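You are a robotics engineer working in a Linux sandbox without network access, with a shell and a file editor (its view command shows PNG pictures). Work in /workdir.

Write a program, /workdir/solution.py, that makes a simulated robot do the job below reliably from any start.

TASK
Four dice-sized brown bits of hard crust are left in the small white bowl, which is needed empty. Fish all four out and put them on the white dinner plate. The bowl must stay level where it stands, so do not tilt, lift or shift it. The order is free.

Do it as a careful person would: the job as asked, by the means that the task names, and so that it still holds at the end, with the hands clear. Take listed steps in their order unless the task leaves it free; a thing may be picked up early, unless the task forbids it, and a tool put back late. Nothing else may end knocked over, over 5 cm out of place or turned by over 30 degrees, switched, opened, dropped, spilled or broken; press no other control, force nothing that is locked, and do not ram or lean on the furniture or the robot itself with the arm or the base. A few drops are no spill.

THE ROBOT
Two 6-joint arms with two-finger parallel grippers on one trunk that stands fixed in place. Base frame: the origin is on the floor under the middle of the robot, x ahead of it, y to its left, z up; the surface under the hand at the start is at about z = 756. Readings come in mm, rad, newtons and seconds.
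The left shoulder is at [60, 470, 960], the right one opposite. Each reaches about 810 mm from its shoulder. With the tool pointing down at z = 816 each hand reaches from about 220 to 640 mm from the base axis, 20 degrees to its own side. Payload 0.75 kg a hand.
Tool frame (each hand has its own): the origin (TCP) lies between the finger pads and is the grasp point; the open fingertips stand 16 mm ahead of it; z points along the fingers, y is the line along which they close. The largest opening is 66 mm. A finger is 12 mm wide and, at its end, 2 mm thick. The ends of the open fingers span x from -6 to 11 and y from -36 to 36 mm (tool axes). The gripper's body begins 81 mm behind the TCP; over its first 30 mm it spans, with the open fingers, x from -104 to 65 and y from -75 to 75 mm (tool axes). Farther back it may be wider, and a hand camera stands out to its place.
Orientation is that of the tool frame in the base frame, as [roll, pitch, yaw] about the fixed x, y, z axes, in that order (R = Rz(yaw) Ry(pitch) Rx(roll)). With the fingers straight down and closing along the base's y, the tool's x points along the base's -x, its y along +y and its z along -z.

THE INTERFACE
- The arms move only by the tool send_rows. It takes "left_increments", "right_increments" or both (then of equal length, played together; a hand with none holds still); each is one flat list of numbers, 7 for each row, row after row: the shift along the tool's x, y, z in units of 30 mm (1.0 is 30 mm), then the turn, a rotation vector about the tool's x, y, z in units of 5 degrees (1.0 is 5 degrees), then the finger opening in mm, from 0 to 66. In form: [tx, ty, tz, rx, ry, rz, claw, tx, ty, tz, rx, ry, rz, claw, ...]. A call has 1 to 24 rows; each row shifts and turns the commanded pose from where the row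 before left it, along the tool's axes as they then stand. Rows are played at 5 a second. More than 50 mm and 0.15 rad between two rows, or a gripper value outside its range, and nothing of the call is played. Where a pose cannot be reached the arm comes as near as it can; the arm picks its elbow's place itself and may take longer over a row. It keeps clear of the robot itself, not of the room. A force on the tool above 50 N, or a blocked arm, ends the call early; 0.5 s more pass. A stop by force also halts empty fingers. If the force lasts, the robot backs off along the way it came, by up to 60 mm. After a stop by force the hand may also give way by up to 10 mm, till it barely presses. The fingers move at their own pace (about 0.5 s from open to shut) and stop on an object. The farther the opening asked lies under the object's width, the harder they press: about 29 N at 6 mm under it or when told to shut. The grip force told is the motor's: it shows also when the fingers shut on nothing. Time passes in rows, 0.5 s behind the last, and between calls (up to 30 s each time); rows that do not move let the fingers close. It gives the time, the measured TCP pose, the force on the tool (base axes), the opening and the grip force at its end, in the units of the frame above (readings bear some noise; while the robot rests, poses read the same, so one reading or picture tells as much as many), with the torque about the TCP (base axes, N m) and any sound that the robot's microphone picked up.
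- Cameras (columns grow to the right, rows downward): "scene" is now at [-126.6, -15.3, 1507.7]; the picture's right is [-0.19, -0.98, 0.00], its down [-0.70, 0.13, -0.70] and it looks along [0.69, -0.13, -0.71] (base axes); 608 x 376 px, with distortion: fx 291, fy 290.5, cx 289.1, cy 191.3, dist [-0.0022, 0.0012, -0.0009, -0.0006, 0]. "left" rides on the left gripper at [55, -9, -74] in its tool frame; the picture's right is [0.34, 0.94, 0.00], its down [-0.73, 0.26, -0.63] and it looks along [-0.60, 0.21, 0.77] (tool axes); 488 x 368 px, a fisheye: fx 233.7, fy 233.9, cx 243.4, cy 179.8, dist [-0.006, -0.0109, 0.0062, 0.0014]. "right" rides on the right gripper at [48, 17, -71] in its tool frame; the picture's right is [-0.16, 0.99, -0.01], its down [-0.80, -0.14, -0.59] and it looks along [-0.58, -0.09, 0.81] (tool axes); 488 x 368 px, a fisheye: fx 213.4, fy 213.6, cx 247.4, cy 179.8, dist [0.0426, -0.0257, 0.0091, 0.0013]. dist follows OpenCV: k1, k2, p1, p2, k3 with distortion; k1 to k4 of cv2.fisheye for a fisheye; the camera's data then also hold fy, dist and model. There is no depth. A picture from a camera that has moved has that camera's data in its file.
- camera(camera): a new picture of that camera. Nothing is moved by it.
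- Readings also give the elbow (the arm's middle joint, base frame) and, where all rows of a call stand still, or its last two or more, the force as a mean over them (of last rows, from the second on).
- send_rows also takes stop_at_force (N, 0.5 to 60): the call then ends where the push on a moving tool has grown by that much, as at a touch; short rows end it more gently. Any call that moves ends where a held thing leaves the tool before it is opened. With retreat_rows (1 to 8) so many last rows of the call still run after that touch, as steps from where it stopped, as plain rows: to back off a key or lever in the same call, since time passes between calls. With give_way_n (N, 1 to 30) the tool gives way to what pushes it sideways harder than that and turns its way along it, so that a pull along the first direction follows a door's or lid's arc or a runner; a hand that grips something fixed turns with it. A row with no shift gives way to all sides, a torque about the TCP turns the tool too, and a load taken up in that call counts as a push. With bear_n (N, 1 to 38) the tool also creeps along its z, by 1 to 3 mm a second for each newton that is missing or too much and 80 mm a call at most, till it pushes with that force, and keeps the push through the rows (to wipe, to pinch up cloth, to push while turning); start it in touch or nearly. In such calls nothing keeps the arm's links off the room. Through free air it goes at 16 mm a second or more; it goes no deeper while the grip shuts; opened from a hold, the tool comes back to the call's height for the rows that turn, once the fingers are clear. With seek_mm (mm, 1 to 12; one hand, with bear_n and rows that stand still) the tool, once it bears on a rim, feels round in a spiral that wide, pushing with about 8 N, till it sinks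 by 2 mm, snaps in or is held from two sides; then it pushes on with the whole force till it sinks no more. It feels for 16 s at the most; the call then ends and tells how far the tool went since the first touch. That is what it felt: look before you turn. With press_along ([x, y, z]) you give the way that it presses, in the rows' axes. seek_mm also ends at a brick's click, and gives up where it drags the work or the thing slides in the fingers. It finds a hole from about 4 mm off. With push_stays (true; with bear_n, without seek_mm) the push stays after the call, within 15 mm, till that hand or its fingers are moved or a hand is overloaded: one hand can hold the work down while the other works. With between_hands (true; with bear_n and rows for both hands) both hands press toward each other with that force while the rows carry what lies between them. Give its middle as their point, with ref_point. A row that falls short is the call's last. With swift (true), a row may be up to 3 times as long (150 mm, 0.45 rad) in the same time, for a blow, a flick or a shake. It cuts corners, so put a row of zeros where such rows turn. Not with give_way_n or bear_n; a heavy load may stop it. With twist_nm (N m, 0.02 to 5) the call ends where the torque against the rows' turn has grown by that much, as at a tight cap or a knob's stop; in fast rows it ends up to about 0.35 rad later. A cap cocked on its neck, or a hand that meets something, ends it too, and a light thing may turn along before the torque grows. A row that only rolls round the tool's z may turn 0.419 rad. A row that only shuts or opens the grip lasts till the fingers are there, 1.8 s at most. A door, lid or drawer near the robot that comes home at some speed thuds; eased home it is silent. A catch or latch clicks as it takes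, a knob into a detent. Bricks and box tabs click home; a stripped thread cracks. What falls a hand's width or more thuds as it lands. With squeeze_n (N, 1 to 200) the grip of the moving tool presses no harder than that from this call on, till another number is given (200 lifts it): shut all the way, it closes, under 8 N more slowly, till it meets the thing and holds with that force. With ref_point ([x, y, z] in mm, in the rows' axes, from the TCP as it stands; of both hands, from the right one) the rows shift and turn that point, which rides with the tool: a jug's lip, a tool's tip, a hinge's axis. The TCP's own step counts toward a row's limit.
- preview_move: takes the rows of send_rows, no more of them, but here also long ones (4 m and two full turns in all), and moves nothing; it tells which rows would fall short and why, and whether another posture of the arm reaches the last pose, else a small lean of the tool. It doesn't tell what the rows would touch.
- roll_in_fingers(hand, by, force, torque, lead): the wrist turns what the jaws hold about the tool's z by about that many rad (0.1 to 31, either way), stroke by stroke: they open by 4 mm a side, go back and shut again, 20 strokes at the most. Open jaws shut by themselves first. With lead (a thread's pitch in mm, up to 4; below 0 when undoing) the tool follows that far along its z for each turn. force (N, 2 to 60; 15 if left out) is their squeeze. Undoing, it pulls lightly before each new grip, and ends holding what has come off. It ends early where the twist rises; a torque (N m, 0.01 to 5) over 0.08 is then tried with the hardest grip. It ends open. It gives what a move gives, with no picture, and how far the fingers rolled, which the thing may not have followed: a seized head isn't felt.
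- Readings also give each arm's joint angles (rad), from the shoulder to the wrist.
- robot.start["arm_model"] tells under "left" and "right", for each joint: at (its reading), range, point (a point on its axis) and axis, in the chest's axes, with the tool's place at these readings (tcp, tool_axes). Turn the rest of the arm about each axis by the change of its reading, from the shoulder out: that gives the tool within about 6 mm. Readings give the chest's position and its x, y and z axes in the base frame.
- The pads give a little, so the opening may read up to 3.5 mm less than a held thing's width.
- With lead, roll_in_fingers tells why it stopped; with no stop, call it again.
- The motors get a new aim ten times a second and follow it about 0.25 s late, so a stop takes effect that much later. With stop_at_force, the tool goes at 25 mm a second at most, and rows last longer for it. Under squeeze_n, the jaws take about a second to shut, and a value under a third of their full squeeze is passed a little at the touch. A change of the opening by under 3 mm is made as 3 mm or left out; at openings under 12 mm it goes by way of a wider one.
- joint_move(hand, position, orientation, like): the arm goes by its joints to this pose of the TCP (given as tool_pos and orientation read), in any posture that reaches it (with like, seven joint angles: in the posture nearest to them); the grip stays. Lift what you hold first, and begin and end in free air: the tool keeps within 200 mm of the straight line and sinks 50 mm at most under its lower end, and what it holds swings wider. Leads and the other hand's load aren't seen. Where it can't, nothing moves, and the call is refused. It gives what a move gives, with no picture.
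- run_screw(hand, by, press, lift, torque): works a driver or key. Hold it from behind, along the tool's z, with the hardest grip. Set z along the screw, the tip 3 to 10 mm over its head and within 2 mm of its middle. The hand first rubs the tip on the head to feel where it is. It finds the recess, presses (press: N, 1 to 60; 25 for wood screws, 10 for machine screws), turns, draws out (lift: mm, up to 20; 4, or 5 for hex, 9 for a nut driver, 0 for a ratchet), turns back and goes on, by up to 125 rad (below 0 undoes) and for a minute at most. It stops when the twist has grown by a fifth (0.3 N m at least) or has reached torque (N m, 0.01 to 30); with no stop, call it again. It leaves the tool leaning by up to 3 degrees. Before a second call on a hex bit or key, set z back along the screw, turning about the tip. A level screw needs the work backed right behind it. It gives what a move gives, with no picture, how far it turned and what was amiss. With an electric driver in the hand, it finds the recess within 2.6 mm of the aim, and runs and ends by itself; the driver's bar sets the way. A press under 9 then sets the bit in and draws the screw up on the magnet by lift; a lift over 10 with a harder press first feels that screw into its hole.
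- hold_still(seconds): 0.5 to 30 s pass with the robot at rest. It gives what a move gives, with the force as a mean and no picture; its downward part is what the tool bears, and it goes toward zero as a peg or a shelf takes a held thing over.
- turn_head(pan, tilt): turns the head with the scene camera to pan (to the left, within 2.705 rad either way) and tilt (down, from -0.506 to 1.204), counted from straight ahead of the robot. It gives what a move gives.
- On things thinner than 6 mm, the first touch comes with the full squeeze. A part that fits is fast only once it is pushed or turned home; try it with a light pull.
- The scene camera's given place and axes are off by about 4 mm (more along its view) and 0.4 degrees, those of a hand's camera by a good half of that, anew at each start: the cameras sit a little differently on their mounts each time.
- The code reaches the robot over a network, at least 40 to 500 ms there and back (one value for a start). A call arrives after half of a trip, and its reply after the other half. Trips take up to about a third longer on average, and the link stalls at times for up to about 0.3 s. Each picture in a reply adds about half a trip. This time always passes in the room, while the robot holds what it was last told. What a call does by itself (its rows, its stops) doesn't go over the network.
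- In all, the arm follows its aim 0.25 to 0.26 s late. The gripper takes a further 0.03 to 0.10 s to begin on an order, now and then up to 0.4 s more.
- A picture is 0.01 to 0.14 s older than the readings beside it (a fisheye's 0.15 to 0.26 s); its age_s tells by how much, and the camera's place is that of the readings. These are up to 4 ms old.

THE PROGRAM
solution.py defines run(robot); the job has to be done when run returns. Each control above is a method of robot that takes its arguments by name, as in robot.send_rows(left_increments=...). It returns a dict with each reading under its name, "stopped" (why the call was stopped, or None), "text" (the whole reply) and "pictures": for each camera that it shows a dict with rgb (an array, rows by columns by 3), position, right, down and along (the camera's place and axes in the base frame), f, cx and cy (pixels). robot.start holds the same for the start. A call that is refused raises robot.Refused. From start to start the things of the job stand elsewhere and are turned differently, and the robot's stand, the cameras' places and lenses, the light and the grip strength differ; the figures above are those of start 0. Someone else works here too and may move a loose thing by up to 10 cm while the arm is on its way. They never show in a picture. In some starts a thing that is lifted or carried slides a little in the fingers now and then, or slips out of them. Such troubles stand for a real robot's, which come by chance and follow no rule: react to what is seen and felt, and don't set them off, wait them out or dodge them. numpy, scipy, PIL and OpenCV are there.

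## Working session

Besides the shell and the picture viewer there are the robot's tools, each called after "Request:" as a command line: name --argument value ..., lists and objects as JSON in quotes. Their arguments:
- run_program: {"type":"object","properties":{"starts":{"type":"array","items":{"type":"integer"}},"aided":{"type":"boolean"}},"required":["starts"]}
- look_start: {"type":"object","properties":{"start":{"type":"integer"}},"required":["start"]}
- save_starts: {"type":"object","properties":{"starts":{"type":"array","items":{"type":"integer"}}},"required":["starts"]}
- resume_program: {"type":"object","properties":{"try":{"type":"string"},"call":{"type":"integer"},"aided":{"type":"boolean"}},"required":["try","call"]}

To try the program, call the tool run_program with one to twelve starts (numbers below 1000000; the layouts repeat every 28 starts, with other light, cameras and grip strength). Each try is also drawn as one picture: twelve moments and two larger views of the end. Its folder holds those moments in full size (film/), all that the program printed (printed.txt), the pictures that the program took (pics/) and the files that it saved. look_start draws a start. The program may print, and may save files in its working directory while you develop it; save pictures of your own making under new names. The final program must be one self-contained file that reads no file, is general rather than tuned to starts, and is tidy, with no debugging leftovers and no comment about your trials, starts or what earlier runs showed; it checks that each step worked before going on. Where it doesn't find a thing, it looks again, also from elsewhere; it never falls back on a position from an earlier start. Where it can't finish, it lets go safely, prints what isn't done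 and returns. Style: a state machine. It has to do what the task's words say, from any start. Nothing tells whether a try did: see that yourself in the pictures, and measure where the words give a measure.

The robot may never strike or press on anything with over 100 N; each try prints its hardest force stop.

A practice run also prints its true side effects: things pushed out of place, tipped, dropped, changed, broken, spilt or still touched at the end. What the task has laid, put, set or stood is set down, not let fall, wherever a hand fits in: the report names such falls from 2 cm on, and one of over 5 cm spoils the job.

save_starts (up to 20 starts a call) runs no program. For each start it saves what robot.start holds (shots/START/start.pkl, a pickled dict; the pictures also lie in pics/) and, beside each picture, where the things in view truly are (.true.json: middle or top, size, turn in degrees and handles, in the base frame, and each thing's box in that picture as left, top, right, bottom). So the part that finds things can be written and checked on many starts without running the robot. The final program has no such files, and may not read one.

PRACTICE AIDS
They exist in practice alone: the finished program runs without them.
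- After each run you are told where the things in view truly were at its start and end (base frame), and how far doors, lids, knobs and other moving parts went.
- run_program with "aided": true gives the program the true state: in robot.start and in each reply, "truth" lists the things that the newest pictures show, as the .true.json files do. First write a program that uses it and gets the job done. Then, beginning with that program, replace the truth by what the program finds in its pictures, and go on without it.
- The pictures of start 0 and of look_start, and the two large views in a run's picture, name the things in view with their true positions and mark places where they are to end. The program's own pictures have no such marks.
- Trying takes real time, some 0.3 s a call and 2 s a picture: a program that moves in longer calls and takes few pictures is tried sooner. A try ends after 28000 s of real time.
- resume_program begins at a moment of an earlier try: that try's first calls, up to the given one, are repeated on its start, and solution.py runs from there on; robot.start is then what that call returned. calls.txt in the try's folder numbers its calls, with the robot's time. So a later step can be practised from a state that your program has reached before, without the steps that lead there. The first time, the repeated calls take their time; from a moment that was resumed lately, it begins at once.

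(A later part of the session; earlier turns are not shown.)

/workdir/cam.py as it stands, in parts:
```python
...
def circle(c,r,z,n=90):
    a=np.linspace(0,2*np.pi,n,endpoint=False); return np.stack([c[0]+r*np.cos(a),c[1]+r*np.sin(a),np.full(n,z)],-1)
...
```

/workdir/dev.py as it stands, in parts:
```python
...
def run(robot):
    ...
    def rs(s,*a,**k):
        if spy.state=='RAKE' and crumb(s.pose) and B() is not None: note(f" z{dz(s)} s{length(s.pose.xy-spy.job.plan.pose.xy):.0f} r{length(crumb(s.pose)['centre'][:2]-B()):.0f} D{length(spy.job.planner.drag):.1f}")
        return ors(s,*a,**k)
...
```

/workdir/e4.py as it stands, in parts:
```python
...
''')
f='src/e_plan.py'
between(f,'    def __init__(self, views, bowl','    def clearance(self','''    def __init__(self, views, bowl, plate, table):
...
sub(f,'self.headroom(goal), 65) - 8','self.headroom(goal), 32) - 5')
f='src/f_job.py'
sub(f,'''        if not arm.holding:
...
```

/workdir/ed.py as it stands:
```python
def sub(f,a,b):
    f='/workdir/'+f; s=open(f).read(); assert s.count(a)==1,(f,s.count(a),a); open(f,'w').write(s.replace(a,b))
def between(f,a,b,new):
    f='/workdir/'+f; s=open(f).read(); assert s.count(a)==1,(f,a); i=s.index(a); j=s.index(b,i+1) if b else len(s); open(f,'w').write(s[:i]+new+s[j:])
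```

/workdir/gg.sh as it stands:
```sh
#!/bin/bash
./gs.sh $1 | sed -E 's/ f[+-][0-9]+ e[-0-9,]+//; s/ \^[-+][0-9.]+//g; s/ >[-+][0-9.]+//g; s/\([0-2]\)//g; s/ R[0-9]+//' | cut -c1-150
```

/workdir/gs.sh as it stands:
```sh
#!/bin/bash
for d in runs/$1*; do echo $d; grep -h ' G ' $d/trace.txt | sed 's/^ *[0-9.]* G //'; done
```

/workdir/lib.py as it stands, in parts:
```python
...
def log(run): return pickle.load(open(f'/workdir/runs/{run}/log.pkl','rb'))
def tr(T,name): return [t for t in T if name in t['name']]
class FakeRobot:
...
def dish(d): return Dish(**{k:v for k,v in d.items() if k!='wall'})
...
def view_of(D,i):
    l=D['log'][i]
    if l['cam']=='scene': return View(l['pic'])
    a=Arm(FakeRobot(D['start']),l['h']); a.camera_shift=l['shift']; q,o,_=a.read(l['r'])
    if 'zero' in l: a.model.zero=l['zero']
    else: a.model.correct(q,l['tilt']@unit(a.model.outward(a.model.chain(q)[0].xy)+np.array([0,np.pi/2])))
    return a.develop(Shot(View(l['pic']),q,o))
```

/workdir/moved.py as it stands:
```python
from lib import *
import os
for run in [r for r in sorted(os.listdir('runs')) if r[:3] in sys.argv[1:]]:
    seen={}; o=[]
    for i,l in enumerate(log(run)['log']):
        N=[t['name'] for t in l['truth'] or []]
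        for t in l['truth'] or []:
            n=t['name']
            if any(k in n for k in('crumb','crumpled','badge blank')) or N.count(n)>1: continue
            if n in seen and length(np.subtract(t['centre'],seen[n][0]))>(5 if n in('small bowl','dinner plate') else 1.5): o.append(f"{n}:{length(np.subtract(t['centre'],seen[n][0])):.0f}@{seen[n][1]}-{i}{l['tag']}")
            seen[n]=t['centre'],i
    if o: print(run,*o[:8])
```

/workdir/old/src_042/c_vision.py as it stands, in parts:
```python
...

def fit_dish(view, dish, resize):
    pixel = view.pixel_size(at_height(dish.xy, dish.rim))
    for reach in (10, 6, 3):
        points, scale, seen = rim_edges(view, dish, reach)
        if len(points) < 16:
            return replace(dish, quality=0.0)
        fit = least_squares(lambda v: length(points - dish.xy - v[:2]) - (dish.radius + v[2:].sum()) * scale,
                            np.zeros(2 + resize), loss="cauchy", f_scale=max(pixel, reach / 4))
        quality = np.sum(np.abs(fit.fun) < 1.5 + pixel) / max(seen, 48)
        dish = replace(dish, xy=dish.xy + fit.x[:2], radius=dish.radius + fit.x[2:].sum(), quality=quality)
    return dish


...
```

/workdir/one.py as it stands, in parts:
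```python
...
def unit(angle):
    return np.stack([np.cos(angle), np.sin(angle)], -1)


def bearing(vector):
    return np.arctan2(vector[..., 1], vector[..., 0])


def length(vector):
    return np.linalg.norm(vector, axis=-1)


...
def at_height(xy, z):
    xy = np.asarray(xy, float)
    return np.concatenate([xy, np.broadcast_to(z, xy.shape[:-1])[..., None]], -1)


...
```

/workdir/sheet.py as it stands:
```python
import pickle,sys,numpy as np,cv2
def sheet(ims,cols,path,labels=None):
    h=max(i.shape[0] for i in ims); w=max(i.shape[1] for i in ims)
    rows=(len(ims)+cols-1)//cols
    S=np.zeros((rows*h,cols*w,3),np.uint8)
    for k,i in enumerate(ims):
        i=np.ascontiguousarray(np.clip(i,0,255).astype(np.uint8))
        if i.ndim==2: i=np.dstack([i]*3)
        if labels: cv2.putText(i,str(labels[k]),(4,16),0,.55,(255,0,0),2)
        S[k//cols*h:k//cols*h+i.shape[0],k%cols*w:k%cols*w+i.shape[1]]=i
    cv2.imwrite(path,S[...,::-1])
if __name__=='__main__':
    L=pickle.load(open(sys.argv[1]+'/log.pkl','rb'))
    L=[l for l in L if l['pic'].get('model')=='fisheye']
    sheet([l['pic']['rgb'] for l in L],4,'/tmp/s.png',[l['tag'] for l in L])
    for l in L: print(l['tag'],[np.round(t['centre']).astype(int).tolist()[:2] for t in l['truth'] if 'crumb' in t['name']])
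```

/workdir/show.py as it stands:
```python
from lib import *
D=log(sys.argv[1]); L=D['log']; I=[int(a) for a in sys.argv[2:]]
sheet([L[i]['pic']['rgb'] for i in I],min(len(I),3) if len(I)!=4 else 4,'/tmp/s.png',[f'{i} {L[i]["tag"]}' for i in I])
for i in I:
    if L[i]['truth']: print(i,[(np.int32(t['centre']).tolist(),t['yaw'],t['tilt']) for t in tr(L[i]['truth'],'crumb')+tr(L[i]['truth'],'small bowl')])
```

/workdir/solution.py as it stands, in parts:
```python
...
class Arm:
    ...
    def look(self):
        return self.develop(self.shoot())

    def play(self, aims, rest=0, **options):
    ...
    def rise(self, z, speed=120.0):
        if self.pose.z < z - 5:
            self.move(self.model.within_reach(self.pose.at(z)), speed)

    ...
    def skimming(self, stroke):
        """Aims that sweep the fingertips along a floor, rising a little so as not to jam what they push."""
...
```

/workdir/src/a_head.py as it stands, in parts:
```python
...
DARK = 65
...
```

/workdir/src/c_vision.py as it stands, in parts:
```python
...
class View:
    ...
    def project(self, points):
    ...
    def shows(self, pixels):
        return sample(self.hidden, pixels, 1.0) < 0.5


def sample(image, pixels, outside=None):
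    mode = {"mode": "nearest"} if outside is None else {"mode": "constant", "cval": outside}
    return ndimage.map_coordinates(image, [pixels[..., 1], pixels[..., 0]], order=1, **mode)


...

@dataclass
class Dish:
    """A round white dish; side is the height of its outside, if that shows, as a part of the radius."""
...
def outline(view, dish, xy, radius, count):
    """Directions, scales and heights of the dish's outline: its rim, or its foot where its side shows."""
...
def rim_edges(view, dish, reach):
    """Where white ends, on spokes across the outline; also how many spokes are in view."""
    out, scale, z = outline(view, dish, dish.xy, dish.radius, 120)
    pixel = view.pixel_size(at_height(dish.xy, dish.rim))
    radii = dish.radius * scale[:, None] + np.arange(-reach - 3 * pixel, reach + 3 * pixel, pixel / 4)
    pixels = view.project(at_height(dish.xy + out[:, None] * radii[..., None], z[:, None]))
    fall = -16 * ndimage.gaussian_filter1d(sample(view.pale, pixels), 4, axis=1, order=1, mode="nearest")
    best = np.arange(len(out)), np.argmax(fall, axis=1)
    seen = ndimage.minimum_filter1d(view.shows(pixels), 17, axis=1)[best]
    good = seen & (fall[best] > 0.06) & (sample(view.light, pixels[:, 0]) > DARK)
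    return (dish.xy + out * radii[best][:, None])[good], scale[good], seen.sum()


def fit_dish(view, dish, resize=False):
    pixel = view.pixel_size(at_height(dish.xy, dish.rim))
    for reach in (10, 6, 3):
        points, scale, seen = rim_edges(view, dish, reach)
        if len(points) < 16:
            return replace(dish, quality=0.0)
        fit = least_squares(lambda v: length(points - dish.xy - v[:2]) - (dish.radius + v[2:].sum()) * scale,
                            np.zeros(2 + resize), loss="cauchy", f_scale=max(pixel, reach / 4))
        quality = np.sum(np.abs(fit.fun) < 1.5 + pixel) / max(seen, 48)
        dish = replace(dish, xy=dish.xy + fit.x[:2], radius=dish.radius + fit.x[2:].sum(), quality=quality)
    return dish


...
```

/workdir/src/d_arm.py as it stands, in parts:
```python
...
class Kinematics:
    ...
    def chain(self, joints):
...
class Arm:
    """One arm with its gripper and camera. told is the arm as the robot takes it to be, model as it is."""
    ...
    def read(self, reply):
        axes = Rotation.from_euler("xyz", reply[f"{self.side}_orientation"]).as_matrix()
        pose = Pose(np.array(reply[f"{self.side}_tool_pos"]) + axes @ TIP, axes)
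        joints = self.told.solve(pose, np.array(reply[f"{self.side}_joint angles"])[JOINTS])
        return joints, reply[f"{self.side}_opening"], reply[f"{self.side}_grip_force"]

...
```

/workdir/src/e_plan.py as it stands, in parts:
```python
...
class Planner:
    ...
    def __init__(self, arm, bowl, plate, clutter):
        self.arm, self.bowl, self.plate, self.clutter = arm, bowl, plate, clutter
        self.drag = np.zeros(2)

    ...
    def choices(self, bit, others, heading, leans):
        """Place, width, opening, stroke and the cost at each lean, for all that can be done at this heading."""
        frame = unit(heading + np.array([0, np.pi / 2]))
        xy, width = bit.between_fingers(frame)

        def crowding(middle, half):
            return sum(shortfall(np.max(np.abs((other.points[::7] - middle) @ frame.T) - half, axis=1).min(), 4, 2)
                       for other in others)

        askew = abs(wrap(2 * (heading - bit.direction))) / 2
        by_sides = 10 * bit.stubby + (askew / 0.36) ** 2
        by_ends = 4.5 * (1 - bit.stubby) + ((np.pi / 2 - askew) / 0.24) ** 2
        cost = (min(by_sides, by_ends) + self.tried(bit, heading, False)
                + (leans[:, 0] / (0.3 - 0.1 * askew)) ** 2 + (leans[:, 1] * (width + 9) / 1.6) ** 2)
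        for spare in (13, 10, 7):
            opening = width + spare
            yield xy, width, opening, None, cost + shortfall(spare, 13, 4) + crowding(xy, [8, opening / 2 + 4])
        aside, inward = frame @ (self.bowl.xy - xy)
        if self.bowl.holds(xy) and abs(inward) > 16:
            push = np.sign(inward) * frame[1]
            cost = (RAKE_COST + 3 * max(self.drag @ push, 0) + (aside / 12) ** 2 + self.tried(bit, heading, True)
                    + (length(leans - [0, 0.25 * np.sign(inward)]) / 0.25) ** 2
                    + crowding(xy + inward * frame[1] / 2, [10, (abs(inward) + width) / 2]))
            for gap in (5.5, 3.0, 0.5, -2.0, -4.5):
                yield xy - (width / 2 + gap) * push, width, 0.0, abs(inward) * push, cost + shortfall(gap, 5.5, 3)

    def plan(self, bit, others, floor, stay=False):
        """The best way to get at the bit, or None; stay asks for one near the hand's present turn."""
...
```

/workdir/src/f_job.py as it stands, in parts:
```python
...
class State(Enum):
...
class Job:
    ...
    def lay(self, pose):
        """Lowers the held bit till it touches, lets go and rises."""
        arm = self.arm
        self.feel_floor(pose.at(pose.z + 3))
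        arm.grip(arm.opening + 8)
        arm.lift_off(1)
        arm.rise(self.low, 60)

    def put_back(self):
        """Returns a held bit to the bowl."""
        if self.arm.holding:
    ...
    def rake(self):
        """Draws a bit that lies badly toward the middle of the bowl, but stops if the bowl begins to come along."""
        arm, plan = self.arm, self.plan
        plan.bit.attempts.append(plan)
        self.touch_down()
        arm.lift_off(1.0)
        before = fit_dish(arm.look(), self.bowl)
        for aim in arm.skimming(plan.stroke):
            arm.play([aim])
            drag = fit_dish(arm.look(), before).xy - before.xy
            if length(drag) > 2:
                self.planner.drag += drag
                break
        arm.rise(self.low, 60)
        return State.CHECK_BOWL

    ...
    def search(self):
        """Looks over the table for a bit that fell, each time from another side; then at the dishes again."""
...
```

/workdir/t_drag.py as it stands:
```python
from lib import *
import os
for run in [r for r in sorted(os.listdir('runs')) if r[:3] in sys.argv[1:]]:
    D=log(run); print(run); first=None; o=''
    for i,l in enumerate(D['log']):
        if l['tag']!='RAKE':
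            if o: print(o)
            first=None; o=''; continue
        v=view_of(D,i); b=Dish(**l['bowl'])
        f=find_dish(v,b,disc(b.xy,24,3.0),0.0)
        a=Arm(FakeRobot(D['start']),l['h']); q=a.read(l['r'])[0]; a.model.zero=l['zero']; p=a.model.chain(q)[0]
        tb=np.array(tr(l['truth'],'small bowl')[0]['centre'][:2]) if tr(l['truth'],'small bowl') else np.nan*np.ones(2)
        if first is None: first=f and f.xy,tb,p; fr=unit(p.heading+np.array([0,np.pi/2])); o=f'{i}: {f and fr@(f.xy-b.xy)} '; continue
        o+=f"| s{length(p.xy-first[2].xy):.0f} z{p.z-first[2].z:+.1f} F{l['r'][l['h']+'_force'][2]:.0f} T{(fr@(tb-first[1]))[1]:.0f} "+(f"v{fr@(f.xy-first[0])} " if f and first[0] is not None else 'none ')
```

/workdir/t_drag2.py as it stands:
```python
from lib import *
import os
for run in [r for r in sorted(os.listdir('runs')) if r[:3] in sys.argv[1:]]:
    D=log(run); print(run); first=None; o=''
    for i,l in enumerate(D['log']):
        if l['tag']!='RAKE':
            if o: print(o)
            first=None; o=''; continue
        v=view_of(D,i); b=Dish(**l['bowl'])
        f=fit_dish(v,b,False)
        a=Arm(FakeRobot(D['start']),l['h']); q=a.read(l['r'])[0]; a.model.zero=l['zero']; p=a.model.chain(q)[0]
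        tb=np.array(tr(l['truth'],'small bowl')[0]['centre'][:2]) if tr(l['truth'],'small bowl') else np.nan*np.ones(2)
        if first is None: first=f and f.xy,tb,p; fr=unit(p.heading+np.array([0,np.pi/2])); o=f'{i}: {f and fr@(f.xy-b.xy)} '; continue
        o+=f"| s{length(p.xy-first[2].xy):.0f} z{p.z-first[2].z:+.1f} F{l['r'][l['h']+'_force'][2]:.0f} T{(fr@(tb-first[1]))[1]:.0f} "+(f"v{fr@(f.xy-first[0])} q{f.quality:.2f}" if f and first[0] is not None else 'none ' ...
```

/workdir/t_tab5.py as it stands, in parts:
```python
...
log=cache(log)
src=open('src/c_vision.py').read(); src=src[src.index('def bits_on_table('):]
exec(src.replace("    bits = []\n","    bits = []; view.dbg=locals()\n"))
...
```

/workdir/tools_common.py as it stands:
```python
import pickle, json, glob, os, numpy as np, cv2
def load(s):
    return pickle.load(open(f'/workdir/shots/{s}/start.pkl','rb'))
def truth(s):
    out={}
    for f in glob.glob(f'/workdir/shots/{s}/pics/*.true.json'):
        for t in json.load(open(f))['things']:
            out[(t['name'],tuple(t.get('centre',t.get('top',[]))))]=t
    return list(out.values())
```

Request:
run_program --starts '[29,33]' --aided true

```text
start 29: the program ran to its end; ended at 396 s after 361 calls; force stops 0; side effects: crust crumb was pushed out of place; picture: runs/044_start29/film.png
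truly, at the start (base frame, mm): dinner plate middle [542.0, 774.0, 770.0], turned -150.0 degrees; crumb of crust middle [403.0, 622.0, 766.0], turned 53.0 degrees; crumb of crust middle [405.0, 571.0, 766.0], turned -85.0 degrees; crumb of crust middle [368.0, 587.0, 766.0], turned 103.0 degrees; small bowl middle [404.0, 589.0, 787.0], turned 145.0 degrees
truly, at the end (base frame, mm): crumb of crust middle [518.0, 780.0, 768.0], turned 109.0 degrees; dinner plate middle [537.0, 772.0, 770.0], turned -149.0 degrees; crumb of crust middle [556.0, 797.0, 768.0], turned 86.0 degrees; crumb of crust middle [537.0, 750.0, 768.0], turned -78.0 degrees; small bowl middle [404.0, 571.0, 787.0], turned 145.0 degrees; crumb of crust middle [568.0, 765.0, 768.0], turned 59.0 degrees; badge press lever middle [693.0, 653.0, 875.0], turned to -0.0 degrees (shut 0.0, open 21.0); heat press start button middle [657.0, 886.0, 775.0], slid to -0.0 (shut 0.0, open 2.0); blank coaster middle [364.0, 770.0, 761.0], turned 145.0 degrees; badge press middle [725.0, 683.0, 828.0], turned -47.0 degrees; gold bangle middle [488.0, 968.0, 763.0], turned -47.0 degrees; glue stick cap middle [361.0, 986.0, 835.0], turned -47.0 degrees; heat press platen middle [703.0, 990.0, 817.0], turned to -0.0 degrees (shut 0.0, open 80.0); silver ring middle [782.0, 790.0, 762.0], turned -47.0 degrees; glue stick middle [361.0, 986.0, 796.0], turned -47.0 degrees; badge blank middle [679.0, 538.0, 763.0], turned -14.0 degrees
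truly, parts that move: badge press lever turns from 0 (shut) to 21 (open) degrees: -0 at the start, -0 to -0 on the way, -0 at the end; desk top drawer slides from 0 (shut) to 447 (open) mm: 46.2 at the start, 46.2 to 46.2 on the way, 46.2 at the end; heat press start button slides from 0 (shut) to 2 (open) mm: -0 at the start, -0 to -0 on the way, -0 at the end; heat press platen turns from 0 (shut) to 80 (open) degrees: -0 at the start, -0 to -0 on the way, -0 at the end; jewelry cleaner lid turns from 0 (shut) to 105 (open) degrees: -0 at the start, -0 to -0 on the way, -0 at the end; jewelry cleaner start button slides from 0 (shut) to 2 (open) mm: -0 at the start, -0 to -0 on the way, -0 at the end; desk second drawer slides from 0 (shut) to 447 (open) mm: 89 at the start, 89 to 89 on the way, 89 at the end
LOCA1 APPR8 GRAS5 SET_4 RAKE2 bowl 18

start 33: the program ran to its end; ended at 527 s after 339 calls; force stops 0; side effects: none; picture: runs/044_start33/film.png
truly, at the start (base frame, mm): crumb of crust middle [358.0, 138.0, 777.0], turned -3.0 degrees; dinner plate middle [560.0, 187.0, 781.0], turned 101.0 degrees; crumb of crust middle [358.0, 189.0, 777.0], turned -95.0 degrees; crumb of crust middle [322.0, 128.0, 777.0], turned 169.0 degrees; crumb of crust middle [315.0, 175.0, 778.0], turned 51.0 degrees; small bowl middle [345.0, 154.0, 799.0], turned 92.0 degrees; badge press lever middle [569.0, -2.0, 886.0], turned to -0.0 degrees (shut 0.0, open 21.0); nail polish cap middle [539.0, -209.0, 826.0], turned -90.0 degrees; badge blank middle [557.0, -129.0, 774.0], turned -72.0 degrees; badge press middle [612.0, 0.0, 839.0], turned -87.0 degrees; eraser middle [395.0, 391.0, 775.0], turned -80.0 degrees; blank coaster middle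 [359.0, 298.0, 772.0], turned 52.0 degrees; crumpled paper middle [289.0, 440.0, 792.0], turned 102.0 degrees; nail polish bottle middle [539.0, -209.0, 793.0], turned -90.0 degrees; glue stick cap middle [570.0, 442.0, 846.0], turned -90.0 degrees; whiteboard eraser middle [410.0, 501.0, 784.0], turned -100.0 degrees
truly, at the end (base frame, mm): crumb of crust middle [547.0, 213.0, 779.0], turned 5.0 degrees; dinner plate middle [554.0, 188.0, 781.0], turned 99.0 degrees; crumb of crust middle [570.0, 159.0, 779.0], turned 52.0 degrees; crumb of crust middle [586.0, 194.0, 779.0], turned -148.0 degrees; crumb of crust middle [535.0, 175.0, 779.0], turned 80.0 degrees; small bowl middle [347.0, 152.0, 799.0], turned 91.0 degrees; badge press lever middle [569.0, -2.0, 886.0], turned to -0.0 degrees (shut 0.0, open 21.0); heat press start button middle [720.0, 167.0, 786.0], slid to -0.0 (shut 0.0, open 2.0); gold bangle middle [651.0, 342.0, 774.0], turned -90.0 degrees; badge press middle [612.0, 0.0, 839.0], turned -87.0 degrees; glue stick cap middle [570.0, 442.0, 846.0], turned -90.0 degrees; blank coaster middle [359.0, 298.0, 772.0], turned 52.0 degrees; glue stick middle [570.0, 442.0, 807.0], turned -90.0 degrees; heat press platen middle [825.0, 213.0, 828.0], turned to -0.0 degrees (shut 0.0, open 80.0); eraser middle [395.0, 391.0, 775.0], turned -80.0 degrees; heat press middle [823.0, 213.0, 799.0], turned -90.0 degrees
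truly, parts that move: badge press lever turns from 0 (shut) to 21 (open) degrees: -0 at the start, -0 to -0 on the way, -0 at the end; label maker z key slides from 0 (shut) to 2 (open) mm: -0 at the start, -0 to -0 on the way, -0 at the end; label maker a key slides from 0 (shut) to 2 (open) mm: -0 at the start, -0 to -0 on the way, -0 at the end; label maker s key slides from 0 (shut) to 2 (open) mm: -0 at the start, -0 to -0 on the way, -0 at the end; label maker d key slides from 0 (shut) to 2 (open) mm: -0 at the start, -0 to -0 on the way, -0 at the end; desk top drawer slides from 0 (shut) to 447 (open) mm: 0 at the start, 0 to 0 on the way, 0 at the end; heat press start button slides from 0 (shut) to 2 (open) mm: -0 at the start, -0 to -0 on the way, -0 at the end; heat press platen turns from 0 (shut) to 80 (open) degrees: -0 at the start, -0 to -0 on the way, -0 at the end
LIFT was interrupted: stopped in row 1 (left hand): the held thing left the tool; the commanded pose is now the measured one
SET_DOWN was interrupted: stopped in row 1 (left hand): the held thing left the tool; the commanded pose is now the measured one
LOCA1 APPR7 GRAS5 SET_4 RAKE2 bowl 3
```

```bash
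cd /workdir && ./gg.sh 044; python moved.py 044; python - <<'EOF'
import re
last=None
L=open('runs/044_start29/trace.txt').read().split('\n')
for i,l in enumerate(L):
    m=re.search(r'\[\[([\d.]+), ([\d.]+)\]\]',l)
    if m:
        p=float(m[1]),float(m[2])
        if last and abs(p[0]-last[0])+abs(p[1]-last[1])>=3: print('\n'.join(x[:170] for x in L[i-3:i+1])); print()
        last=p
EOF
```

```text
runs/044_start29
31s l6,0 w11/24 c22x12 a-1 r23 $0 o13.4 v+0.4 o10.6 g4 o10.6 g4 =10.6 ok B1
96s l20,0 w18/28 c18x12 a84 r38 $8 o20.4 v-0.2 o16.0 g5 o16.0 g4 =16.0 ok B4
156s l-3,-20 w16/0 c20x12 a-41 r30 $6 z+6.9 s29 r25 D10.1(13) =0.0 raked B12
196s l11,-6 w19/29 c20x12 a81 r25 $8 o21.8 v+0.3 o17.6 g5 o17.6 g5 =17.6 ok B1
263s l20,6 w16/26 c17x11 a86 r41 $9 o18.6 v+0.2 o12.4 g5 t8 =12.4 FAIL B2
321s l0,14 w16/0 c17x11 a52 r22 $6 z+3.4 s3 r20 D12.1 =0.0 raked B0
350s l-9,0 w10/23 c17x11 a-9 r18 $10 o13.2 v+0.1 o9.4 g8 o9.4 g8 =9.2 ok B2
runs/044_start33
42s l20,-3 w12/25 c21x12 a-8 r41 $2 o15.2 v-0.5 o10.8 g6 o7.6 g12 =4.6 FAIL B2
96s l-9,-3 w15/28 c17x11 a80 r16 $2 o17.5 v+0.2 o15.8 g4 o15.8 g4 =15.8 ok B0
189s l0,23 w12/0 c18x12 a-2 r37 $7 z+4.3 s16 r31 D3.1 =0.0 raked B2
242s l17,0 w18/28 c18x12 a-87 r34 $6 o22.0 v+0.3 o16.5 g4 o16.5 g4 =16.5 ok B2
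324s l29,6 w21/31 c24x13 a31 r37 $13 o25.1 v+0.2 o16.1 g3 o16.1 g3 =16.1 ok B1
400s l6,-20 w18/0 c21x12 a47 r37 $12 z+3.1 s9 r33 D3.9 =0.0 raked B2
441s l17,0 w13/26 c21x12 a-11 r35 $17 o13.9 v+0.0 o12.0 g3 o12.0 g4 =12.0 ok B1
 170.6    pic 24 left
 171.8       rake [395.2 627.2 765.9] [5.1, 0.6, -9.6] ([400, 619, 766], 53.0, 0, 20) [[402.0, 587.0]] o 0.0 18.4
 171.8    pic 25 left
 172.9       rake [395.4 624.1 766. ] [0.3, -0.1, -7.8] ([400, 616, 766], 53.0, 0, 20) [[402.0, 584.0]] o 0.0 17.6

 174.1    pic 27 left
 175.3       rake [396.6 618.8 766.3] [4.9, 0.0, -8.3] ([402, 612, 766], 54.0, 0, 20) [[402.0, 581.0]] o 0.0 18.0
 175.3    pic 28 left
 176.4       rake [397.  615.5 766.4] [2.7, 1.8, -8.3] ([402, 609, 766], 54.0, 0, 20) [[403.0, 579.0]] o 0.0 17.9

 175.3    pic 28 left
 176.4       rake [397.  615.5 766.4] [2.7, 1.8, -8.3] ([402, 609, 766], 54.0, 0, 20) [[403.0, 579.0]] o 0.0 17.9
 176.4    pic 29 left
 177.8       rake [397.1 612.6 766.4] [3.9, 1.9, -8.3] ([403, 606, 766], 54.0, 0, 20) [[403.0, 576.0]] o 0.0 18.3

 216.7       g [402.1 602.6 764.1] [2.7, 0.7, 5.9] ([405, 598, 766], 57.0, 0, 20) [[404.0, 573.0]] o 21.8 0.0
 217.5       g [401.7 602.6 763.7] [4.9, 0.5, 7.3] ([405, 598, 766], 57.0, 0, 20) [[404.0, 573.0]] o 21.8 0.0
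 217.5 GRASP
 218.8       grip [401.6 602.6 763.5] [-5.3, -0.5, 7.4] ([405, 598, 766], 56.0, 1, 20) [[405.0, 575.0]] o 17.6 5.0

 280.2       g [445.2 581.5 766.3] [3.6, 3.8, 6.5] ([443, 577, 766], 84.0, 0, 17) [[404.0, 574.0]] o 18.6 0.1
 281.0       g [444.7 581.2 765.8] [4.0, 1.9, 7.9] ([443, 577, 766], 84.0, 0, 17) [[404.0, 574.0]] o 18.6 0.0
 281.0 GRASP
 282.4       grip [444.6 580.7 765.4] [-1.6, 0.1, 5.8] ([441, 576, 767], 71.0, 8, 17) [[405.0, 576.0]] o 12.4 5.3

 282.4       grip [444.6 580.7 765.4] [-1.6, 0.1, 5.8] ([441, 576, 767], 71.0, 8, 17) [[405.0, 576.0]] o 12.4 5.3
 282.4 G 263s l20,6 w16/26 R5 c17x11 a86 r41 $9 f+1 e0,-0 ^+2.4(1) >+2.4 o18.6 v+0.2 >-0.4 o12.4 g5 t8(2) =12.4 FAIL B2
 282.4 RECOVER
 283.5       grip [444.7 581.  765.5] [-1.2, 0.4, 8.0] ([441, 573, 766], 67.0, 0, 17) [[404.0, 572.0]] o 21.2 0.1

 326.5       g [368.4 556.  763.6] [-3.6, -0.5, 3.6] ([386, 560, 766], 69.0, 0, 17) [[404.0, 573.0]] o 0.0 19.3
 327.4       g [368.2 555.9 763.2] [0.0, 0.0, 4.9] ([386, 560, 766], 69.0, 0, 17) [[404.0, 573.0]] o 0.0 19.6
 328.2       g [367.7 556.  762.1] [3.5, 1.5, 5.5] ([386, 560, 766], 69.0, 0, 17) [[404.0, 573.0]] o 0.0 19.5
 329.3       g [365.7 555.3 760.6] [-4.5, -0.7, 9.3] ([385, 560, 766], 69.0, 0, 17) [[402.0, 572.0]] o 0.0 19.4

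 364.0       g [386.7 566.4 762.2] [-6.9, -1.4, 3.7] ([388, 561, 766], 70.0, 0, 17) [[404.0, 573.0]] o 13.2 0.1
 364.8       g [386.7 566.4 762. ] [-3.2, 0.0, 8.4] ([388, 561, 766], 70.0, 0, 17) [[403.0, 573.0]] o 13.2 0.0
 364.8 GRASP
 366.1       grip [386.7 566.4 762. ] [-4.2, -0.1, 10.1] ([388, 562, 767], 59.0, 1, 17) [[405.0, 572.0]] o 9.4 8.4
```

```bash
cd /workdir && python t_drag2.py 044; python t_drag.py 044 | head -3; python show.py 044_start29 21 25 27 30
```

```text
044_start29
23: [0. 0.] | s1 z+0.4 F-9 T0 v[0. 0.] q0.00| s5 z+1.1 F-10 T0 v[0. 0.] q0.00| s8 z+1.2 F-8 T-3 v[0. 0.] q0.00| s11 z+1.1 F-7 T-5 v[0. 0.] q0.00| s13 z+1.5 F-8 T-6 v[0. 0.] q0.00| s17 z+1.6 F-8 T-9 v[0. 0.] q0.00| s19 z+1.6 F-8 T-11 v[0. 0.] q0.00| s22 z+2.7 F-8 T-11 v[0. 0.] q0.00| s25 z+3.2 F-7 T-13 v[0. 0.] q0.00| s29 z+4.1 F-9 T-13 v[-3.4 -9.5] q0.00
49: [0. 0.] | s1 z+0.2 F-8 T0 v[0. 0.] q0.00| s5 z+1.9 F-8 T1 v[ 2.  -0.8] q0.46
044_start33
20: [-1.2 -1.7] | s4 z+1.2 F-7 T0 v[-0.1  0.3] q0.67| s6 z+0.9 F-6 T0 v[-0.9 -0.5] q0.69| s10 z+0.5 F-6 T0 v[0.2 0.5] q0.71| s14 z+1.5 F-6 T0 v[-0.2  0.6] q0.69| s17 z+1.4 F-5 T2 v[-0.6  3.1] q0.69
40: [0.3 0.7] | s2 z+0.1 F-7 T0 v[ 0.2 -0.9] q0.69| s6 z+0.5 F-7 T-1 v[ 0.2 -1.5] q0.71| s10 z+1.1 F-7 T-1 v[ 0.5 -2.2] q0.67
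044_start29
23: None | s1 z+0.4 F-9 T0 none | s5 z+1.1 F-10 T0 none | s8 z+1.2 F-8 T-3 none | s11 z+1.1 F-7 T-5 none | s13 z+1.5 F-8 T-6 none | s17 z+1.6 F-8 T-9 none | s19 z+1.6 F-8 T-11 none | s22 z+2.7 F-8 T-11 none | s25 z+3.2 F-7 T-13 none | s29 z+4.1 F-9 T-13 none 
49: None | s1 z+0.2 F-8 T0 none | s5 z+1.9 F-8 T1 none 
21 [([521, 785, 768], 108.0, 0), ([400, 619, 766], 53.0, 0), ([540, 754, 768], -79.0, 0), ([441, 587, 766], 87.0, 0), ([401, 586, 787], 145.0, 0)]
25 [([400, 619, 766], 53.0, 0), ([441, 587, 766], 87.0, 0), ([402, 587, 787], 145.0, 0)]
27 [([402, 613, 766], 53.0, 0), ([442, 582, 766], 87.0, 0), ([402, 582, 787], 145.0, 0)]
30 [([403, 606, 766], 54.0, 0), ([442, 576, 766], 87.0, 0), ([403, 576, 787], 145.0, 0)]
```

View /tmp/s.png

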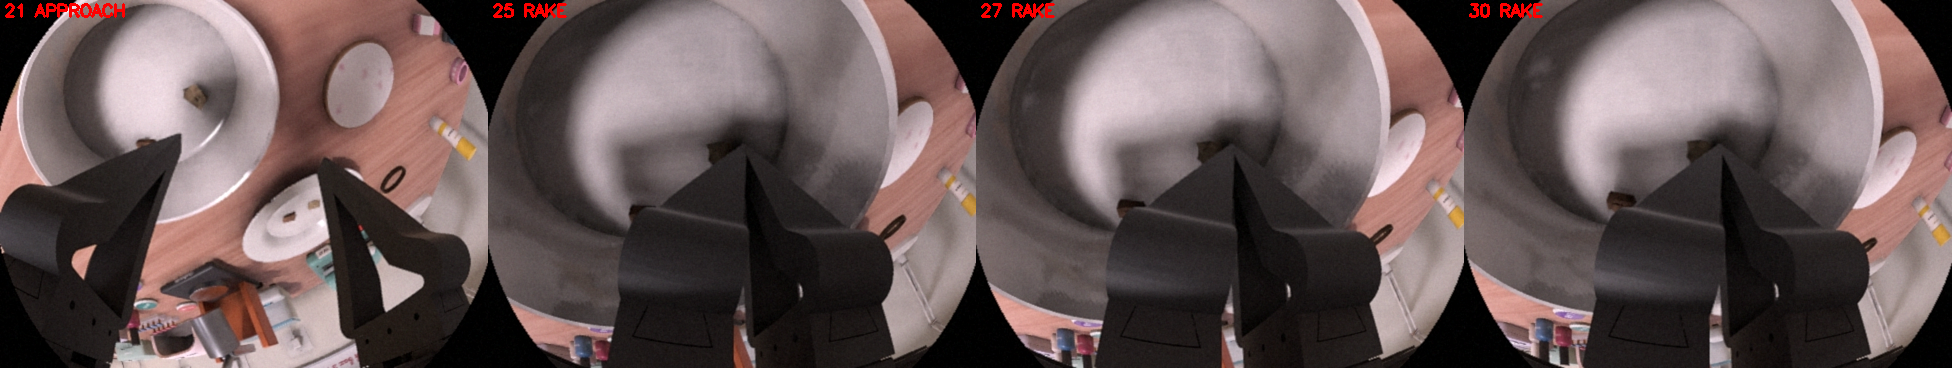

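```bash
cd /workdir && cat > t_drag3.py <<'EOF'
from lib import *
import os
def rim_drift(first, last, dish, direction):
    before, after = (rim_edges(view, dish, 10)[0] - dish.xy for view in (first, last))
    old, new = np.nonzero(np.abs(bearing(before)[:, None] - bearing(after)) < 0.01)
    facing = unit(bearing(after[new])) @ direction
    drifts = ((length(after[new]) - length(before[old])) / facing)[np.abs(facing) > 0.5]
    return (np.median(drifts) if len(drifts) > 2 else np.nan), len(drifts)
for run in [r for r in sorted(os.listdir('runs')) if r[:3] in sys.argv[1:]]:
    D=log(run); print(run); first=None; o=''
    for i,l in enumerate(D['log']):
        if l['tag']!='RAKE':
            if o: print(o)
            first=None; o=''; continue
        v=view_of(D,i); b=Dish(**l['bowl'])
        a=Arm(FakeRobot(D['start']),l['h']); q=a.read(l['r'])[0]; a.model.zero=l['zero']; p=a.model.chain(q)[0]
        tb=np.array(tr(l['truth'],'small bowl')[0]['centre'][:2]) if l['truth'] and tr(l['truth'],'small bowl') else np.nan*np.ones(2)
        if first is None:
            first=v,tb,p; d=unit(p.heading+np.pi/2); d*=np.sign(d@(b.xy-p.xy)); o=f'{i}: '; continue
        x,n=rim_drift(first[0],v,b,d)
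        o+=f"| T{d@(tb-first[1]):.0f} v{x:.1f}/{n} "
EOF
python t_drag3.py 043 044
```

```text
043_start29
11: | T1 v0.6/11 | T5 v4.8/11 | T5 v5.6/11 
18: | T0 vnan/0 | T4 vnan/0 | T5 vnan/0 | T9 vnan/0 
26: | T0 v0.5/14 | T1 v0.7/13 | T9 v10.1/13 
33: | T0 v0.6/23 | T1 v1.0/23 | T1 v1.3/21 
40: | T0 v-0.8/21 | T0 v-1.0/21 | T0 v-1.5/20 
043_start33
11: | T0 v0.3/20 | T0 v0.1/20 | T0 v0.2/20 
18: | T0 v-0.1/15 | T1 v0.5/15 | T3 v2.1/15 | T5 v5.0/15 | T6 v5.5/15 
27: | T0 v-0.1/27 | T0 v-0.1/27 | T1 v0.4/27 
34: | T0 v0.2/23 | T0 v0.1/23 | T0 v0.6/23 
41: | T0 v-0.1/14 | T1 v0.4/13 | T2 v1.8/12 
043_start38
14: | T0 v1.0/10 | T0 v2.0/10 | T0 v-0.2/10 
22: | T0 v0.1/10 | T0 v-0.2/9 | T0 v0.3/10 
29: | T0 v0.0/30 | T0 v-0.6/29 | T0 v-0.7/26 
36: | T0 v0.7/6 | T0 v0.7/6 | T0 v0.3/6 
044_start29
23: | T0 v0.4/5 | T0 v0.2/5 | T3 v1.8/5 | T5 v4.8/5 | T6 v5.1/4 | T9 v7.3/4 | T11 v10.7/4 | T11 v11.1/5 | T13 v13.1/4 | T13 v12.9/5 
49: | T0 v-0.2/13 | T1 v1.9/13 
044_start33
20: | T0 v0.2/17 | T0 v-0.8/17 | T0 v0.7/17 | T0 v0.5/17 | T2 v2.9/17 
40: | T0 v1.1/15 | T1 v1.6/15 | T1 v2.6/13 
```

```bash
cd /workdir && cat > t_drag4.py <<'EOF'
from lib import *
ims=[];lab=[]
for run,i in [('043_start29',18),('044_start29',23),('043_start38',36)]:
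    D=log(run); l=D['log'][i]; v=view_of(D,i); b=Dish(**l['bowl']); im=l['pic']['rgb'].copy()
    out,s,z=outline(v,b,b.xy,b.radius,120)
    for p in v.project(at_height(b.xy+out*(b.radius*s)[:,None],z)): cv2.circle(im,tuple(np.int32(p)),1,(255,0,0),-1)
    for p in v.project(at_height(rim_edges(v,b,10)[0],b.rim)): cv2.circle(im,tuple(np.int32(p)),3,(0,255,0),-1)
    ims.append(im); lab.append(str(i))
sheet(ims,3,'/tmp/s.png',lab)
EOF
python t_drag4.py
```

```text
(no output)
```

View /tmp/s.png

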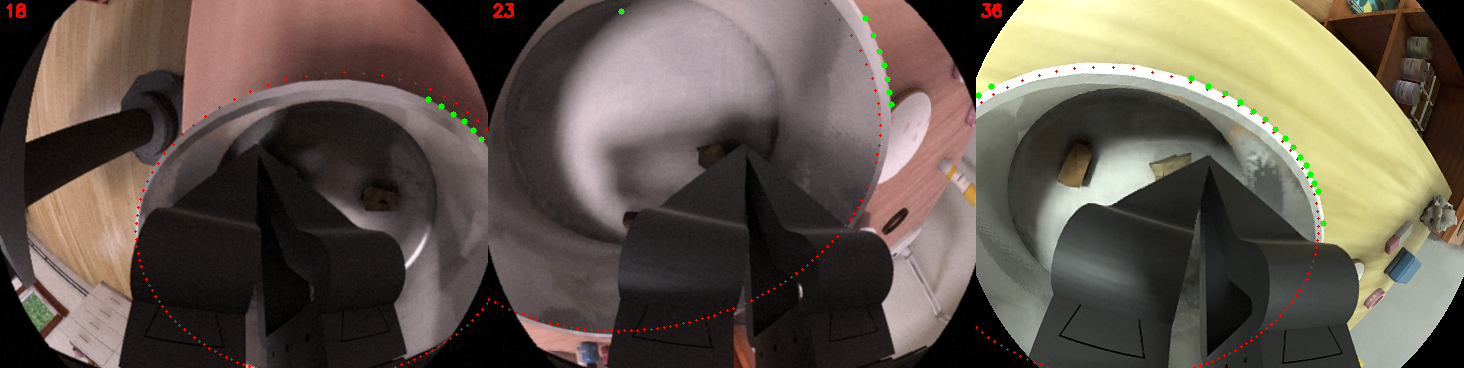

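```bash
cd /workdir && cat t_scene.py; python t_scene.py > /tmp/a.txt 2>&1; cat > e.py <<'EOF'
from ed import *
sub('src/c_vision.py','''    good = seen & (fall[best] > 0.06) & (sample(view.light, pixels[:, 0]) > DARK)
''','''    good = seen & (fall[best] > 0.06) & (sample(view.light, pixels[best[0], np.maximum(best[1] - 12, 0)]) > DARK)
''')
EOF
python e.py; python t_scene.py > /tmp/b.txt 2>&1; paste <(cut -c1-75 /tmp/a.txt) <(cut -c1-75 /tmp/b.txt) | head -45; python t_drag3.py 043 044
```

```text
from lib import *
for s in range(int(sys.argv[1]),int(sys.argv[2])):
    st=load(s); T=truth(s); j=Job(FakeRobot(st)); t0=time.time(); ok=j.sight_dishes(j.scenes[0])
    print(s,ok,[ok and round(length(d.xy-t['centre'][:2])) for d,n in((j.bowl,'small bowl'),(j.plate,'dinner plate')) for t in tr(T,n)],'%.1fs'%(time.time()-t0),end=' | ')
Traceback (most recent call last):	Traceback (most recent call last):
  File "/workdir/t_scene.py", line 2, in <module>	  File "/workdir/t_scene.py", line 2, in <module>
    for s in range(int(sys.argv[1]),int(sys.argv[2])):	    for s in range(int(sys.argv[1]),int(sys.argv[2])):
IndexError: list index out of range	IndexError: list index out of range
043_start29
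11: | T1 v0.6/23 | T5 v4.8/23 | T5 v5.5/23 
18: | T0 v0.8/15 | T4 v3.9/14 | T5 v6.4/12 | T9 v10.6/13 
26: | T0 v0.5/25 | T1 v1.3/23 | T9 v9.9/22 
33: | T0 v0.5/37 | T1 v1.1/37 | T1 v1.5/36 
40: | T0 v-0.7/24 | T0 v-0.8/24 | T0 v-1.4/22 
043_start33
11: | T0 v0.3/19 | T0 v0.2/19 | T0 v0.2/19 
18: | T0 v-0.1/20 | T1 v0.5/20 | T3 v2.2/20 | T5 v5.0/20 | T6 v5.5/20 
27: | T0 v-0.1/32 | T0 v-0.1/32 | T1 v0.4/32 
34: | T0 v0.3/21 | T0 v0.1/22 | T0 v0.6/22 
41: | T0 v-0.1/15 | T1 v0.4/15 | T2 v1.8/15 
043_start38
14: | T0 v1.0/10 | T0 v2.0/10 | T0 v-0.2/10 
22: | T0 v0.1/10 | T0 v-0.2/9 | T0 v0.3/10 
29: | T0 v0.0/38 | T0 v-0.5/37 | T0 v-0.5/36 
36: | T0 v0.7/9 | T0 v0.6/10 | T0 v0.2/10 
044_start29
23: | T0 v0.4/7 | T0 v0.2/7 | T3 v1.9/6 | T5 v4.8/5 | T6 v5.2/6 | T9 v7.3/5 | T11 v10.9/5 | T11 v11.1/5 | T13 v13.1/4 | T13 v12.9/5 
49: | T0 v-0.1/19 | T1 v1.9/18 
044_start33
20: | T0 v0.2/19 | T0 v-0.8/19 | T0 v0.7/19 | T0 v0.5/19 | T2 v2.9/19 
40: | T0 v1.1/17 | T1 v1.6/17 | T1 v2.6/15 
```

```bash
cd /workdir && cat > e.py <<'EOF'
from ed import *
sub('src/c_vision.py','def fit_dish(view, dish, resize=False):','def fit_dish(view, dish, resize):')
sub('src/c_vision.py','''@dataclass
class Bit:''','''def rim_drift(first, last, dish, direction):
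    """How far the dish went along a direction between two views; endless if too little of its rim shows."""
    before, after = (rim_edges(view, dish, 10)[0] - dish.xy for view in (first, last))
    old, new = np.nonzero(np.abs(bearing(before)[:, None] - bearing(after)) < 0.01)
    facing, gain = unit(bearing(after[new])) @ direction, length(after[new]) - length(before[old])
    telling = np.abs(facing) > 0.5
    return np.median(gain[telling] / facing[telling]) if telling.sum() > 2 else np.inf


@dataclass
class Bit:''')
between('src/f_job.py','        before = fit_dish(arm.look(), self.bowl)','        arm.rise(self.low, 60)\n        return State.CHECK_BOWL\n\n    def descend','''        first, push = arm.look(), unit(bearing(plan.stroke))
        for aim in arm.skimming(plan.stroke):
            arm.play([aim])
            if rim_drift(first, arm.look(), self.bowl, push) > 1.8:
                self.planner.drags += push
                break
''')
sub('src/e_plan.py','self.drag = np.zeros(2)','self.drags = np.zeros(2)')
sub('src/e_plan.py','3 * max(self.drag @ push, 0)','12 * max(self.drags @ push, 0)')
sub('dev.py','planner.drag)','planner.drags)')
EOF
python e.py; python t_scene.py 0 40; cat src/*.py dev.py > solution.py
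```

```text
0 True [3, 14] 2.2s | 1 True [4, 15] 1.6s | 2 True [10, 10] 1.9s | 3 True [0, 16] 1.0s | 4 True [17, 13] 2.1s | 5 True [12, 7] 2.0s | 6 True [6, 7] 1.7s | 7 True [8, 13] 2.1s | 8 True [5, 3] 1.9s | 9 True [7, 8] 1.7s | 10 True [17, 15] 2.2s | 11 True [9, 7] 1.8s | 12 True [4, 11] 1.3s | 13 True [] 1.3s | 14 True [14, 8] 1.4s | 15 True [13, 13] 1.2s | 16 True [10, 16] 1.3s | 17 True [8, 7] 1.3s | 18 True [10, 7] 1.4s | 19 True [5, 4] 1.4s | 20 True [13, 13] 1.4s | 21 True [7, 6] 1.5s | 22 True [11, 16] 1.5s | 23 True [4, 17] 1.6s | 24 True [17, 14] 1.3s | 25 True [18, 15] 1.5s | 26 True [17, 12] 1.6s | 27 True [8, 5] 1.9s | 28 True [11, 10] 1.7s | 29 True [13, 8] 1.4s | 30 True [1, 5] 1.9s | 31 True [17, 7] 1.2s | 32 True [11, 4] 2.2s | 33 True [10, 7] 1.7s | 34 True [10, 5] 2.1s | 35 True [6, 2] 1.3s | 36 True [14, 10] 1.6s | 37 True [15, 19] 1.1s | 38 True [9, 5] 1.7s | 39 True [9, 7] 1.4s | 
```

Request:
run_program --starts '[29]' --aided true

```text
start 29: the program ran to its end; ended at 465 s after 409 calls; force stops 0; side effects: crust crumb was pushed out of place; picture: runs/045_start29/film.png
truly, at the start (base frame, mm): dinner plate middle [542.0, 774.0, 770.0], turned -150.0 degrees; crumb of crust middle [403.0, 622.0, 766.0], turned 53.0 degrees; crumb of crust middle [405.0, 571.0, 766.0], turned -85.0 degrees; crumb of crust middle [368.0, 587.0, 766.0], turned 103.0 degrees; small bowl middle [404.0, 589.0, 787.0], turned 145.0 degrees
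truly, at the end (base frame, mm): crumb of crust middle [518.0, 782.0, 768.0], turned 112.0 degrees; dinner plate middle [537.0, 773.0, 770.0], turned -150.0 degrees; crumb of crust middle [552.0, 795.0, 768.0], turned 27.0 degrees; crumb of crust middle [536.0, 751.0, 768.0], turned -78.0 degrees; small bowl middle [395.0, 585.0, 787.0], turned 147.0 degrees; crumb of crust middle [565.0, 764.0, 768.0], turned 60.0 degrees; badge press lever middle [693.0, 653.0, 875.0], turned to -0.0 degrees (shut 0.0, open 21.0); heat press start button middle [657.0, 886.0, 775.0], slid to -0.0 (shut 0.0, open 2.0); blank coaster middle [364.0, 770.0, 761.0], turned 145.0 degrees; badge press middle [725.0, 683.0, 828.0], turned -47.0 degrees; gold bangle middle [488.0, 968.0, 763.0], turned -47.0 degrees; glue stick cap middle [361.0, 986.0, 835.0], turned -47.0 degrees; heat press platen middle [703.0, 990.0, 817.0], turned to -0.0 degrees (shut 0.0, open 80.0); silver ring middle [782.0, 790.0, 762.0], turned -47.0 degrees; glue stick middle [361.0, 986.0, 796.0], turned -47.0 degrees; heat press middle [702.0, 988.0, 788.0], turned -47.0 degrees
truly, parts that move: badge press lever turns from 0 (shut) to 21 (open) degrees: -0 at the start, -0 to -0 on the way, -0 at the end; desk top drawer slides from 0 (shut) to 447 (open) mm: 46.2 at the start, 46.2 to 46.2 on the way, 46.2 at the end; heat press start button slides from 0 (shut) to 2 (open) mm: -0 at the start, -0 to -0 on the way, -0 at the end; heat press platen turns from 0 (shut) to 80 (open) degrees: -0 at the start, -0 to -0 on the way, -0 at the end; jewelry cleaner lid turns from 0 (shut) to 105 (open) degrees: -0 at the start, -0 to -0 on the way, -0 at the end; jewelry cleaner start button slides from 0 (shut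) to 2 (open) mm: -0 at the start, -0 to -0 on the way, -0 at the end
APPROACH was interrupted: out of reach
LOCA1 APPR9 GRAS6 SET_4 RAKE2 bowl 10
```

```bash
cd /workdir && ./gs.sh 045 | cut -c1-190; cat bowlmoves.py
```

```text
runs/045_start29
32s l6,0 w11/24 R6 c22x12 a-1 r23 $0 f-3 e-0,4(1) ^+1.0(1) >+1.3 o13.4 v+0.0 >-0.0 o10.6 g4(2) ^+3.0 o10.6 g4(1) =10.6 ok B1
99s l20,3 w18/31 R5 c18x12 a76 r38 $8 f-2 e-4,-1(1) ^+2.9 >+1.0 o21.6 v-0.2 >-0.3 o16.0 g3(1) ^+5.3 o16.0 g4 =16.0 ok B3
157s l-3,-20 w16/0 R6 c20x12 a-44 r31 $6 f+0 e-1,-0 ^+4.1(1) z+5.9 s19 r27 D1.0(4) =0.0 raked B5
193s l14,-6 w19/29 R6 c20x12 a72 r28 $11 f-0 e-1,-2(1) ^+2.1(1) >+2.1 o21.8 v+0.1 >-0.1 o18.0 g5(1) ^+4.2 o18.0 g4 =18.0 ok B0
265s l23,3 w16/26 R5 c17x11 a87 r39 $10 f+0 e1,-0 ^+1.2(1) ^+1.8(1) >+1.2 o20.4 v+0.1(1) >+0.4 o12.2 g3(3) =12.2 FAIL B4
315s l6,-20 w12/0 R4 c17x11 a11 r40 $12 f+1 e0,-0(1) ^+1.5(2) z+4.3 s15 r32 D1.1(1) =0.0 raked B4
361s l17,3 w16/29 R6 c17x11 a87 r32 $14 f+0 e-0,-0 ^+2.4 >+2.2 o19.8 v+0.1 >-0.0 o10.8 g5(4) =10.8 FAIL B4
412s l11,-9 w10/20 R5 c17x11 a-8 r30 $20 f+1 e1,-1 ^+2.3(1) >+2.9 o13.2 v-0.6 >-0.1 o9.2 g9(1) ^+2.9 o9.2 g9 =9.2 ok B2
from lib import *
for run in sys.argv[1:]:
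  last=None; out=[]
  for i,l in enumerate(log(run)['log']):
    b=tr(l['truth'],'small bowl')
    if b and (b[0]['centre'],b[0]['yaw'])!=last: last=(b[0]['centre'],b[0]['yaw']); out.append(f"p{i}{l['tag'][:5]}:{int(last[0][0])},{int(last[0][1])}")
  print(run,*out)
```

```bash
cd /workdir && printf 'def run(robot):\n    pass\n' > solution.py; grep -E "^ *[0-9.]+ (CARRY|SET_DOWN|CHECK_BOWL|WITHDRAW)" runs/045_start29/trace.txt | tr '\n' ';'; echo; head -3 runs/045_start29/calls.txt | cut -c1-150; cat > callat.py <<'EOF'
import sys,re
L=open(f'runs/{sys.argv[1]}/calls.txt').read().split('\n')
for t in map(float,sys.argv[2:]):
    for l in L:
        m=re.findall(r'[\d.]+',l)
        if len(m)>1 and float(m[1])>=t: print(t,l[:60]); break
EOF
python callat.py 045_start29 84 145 250 430
```

```text
  18.0 CHECK_BOWL;  63.0 CARRY;  66.2 SET_DOWN;  84.4 CHECK_BOWL; 128.5 CARRY; 131.9 SET_DOWN; 145.1 CHECK_BOWL; 180.2 CHECK_BOWL; 219.6 CARRY; 224.0 SET_DOWN; 242.8 CHECK_BOWL; 292.1 CHECK_BOWL; 338.6 CHECK_BOWL; 382.9 CHECK_BOWL; 401.4 CHECK_BOWL; 438.7 CARRY; 442.1 SET_DOWN; 456.9 CHECK_BOWL; 463.6 WITHDRAW;
1 0.1 s camera
2 3.0 s send_rows
3 7.2 s send_rows
84.0 78 84.4 s send_rows
145.0 133 145.1 s send_rows
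250.0 235 252.1 s send_rows
430.0 379 430.6 s send_rows
```

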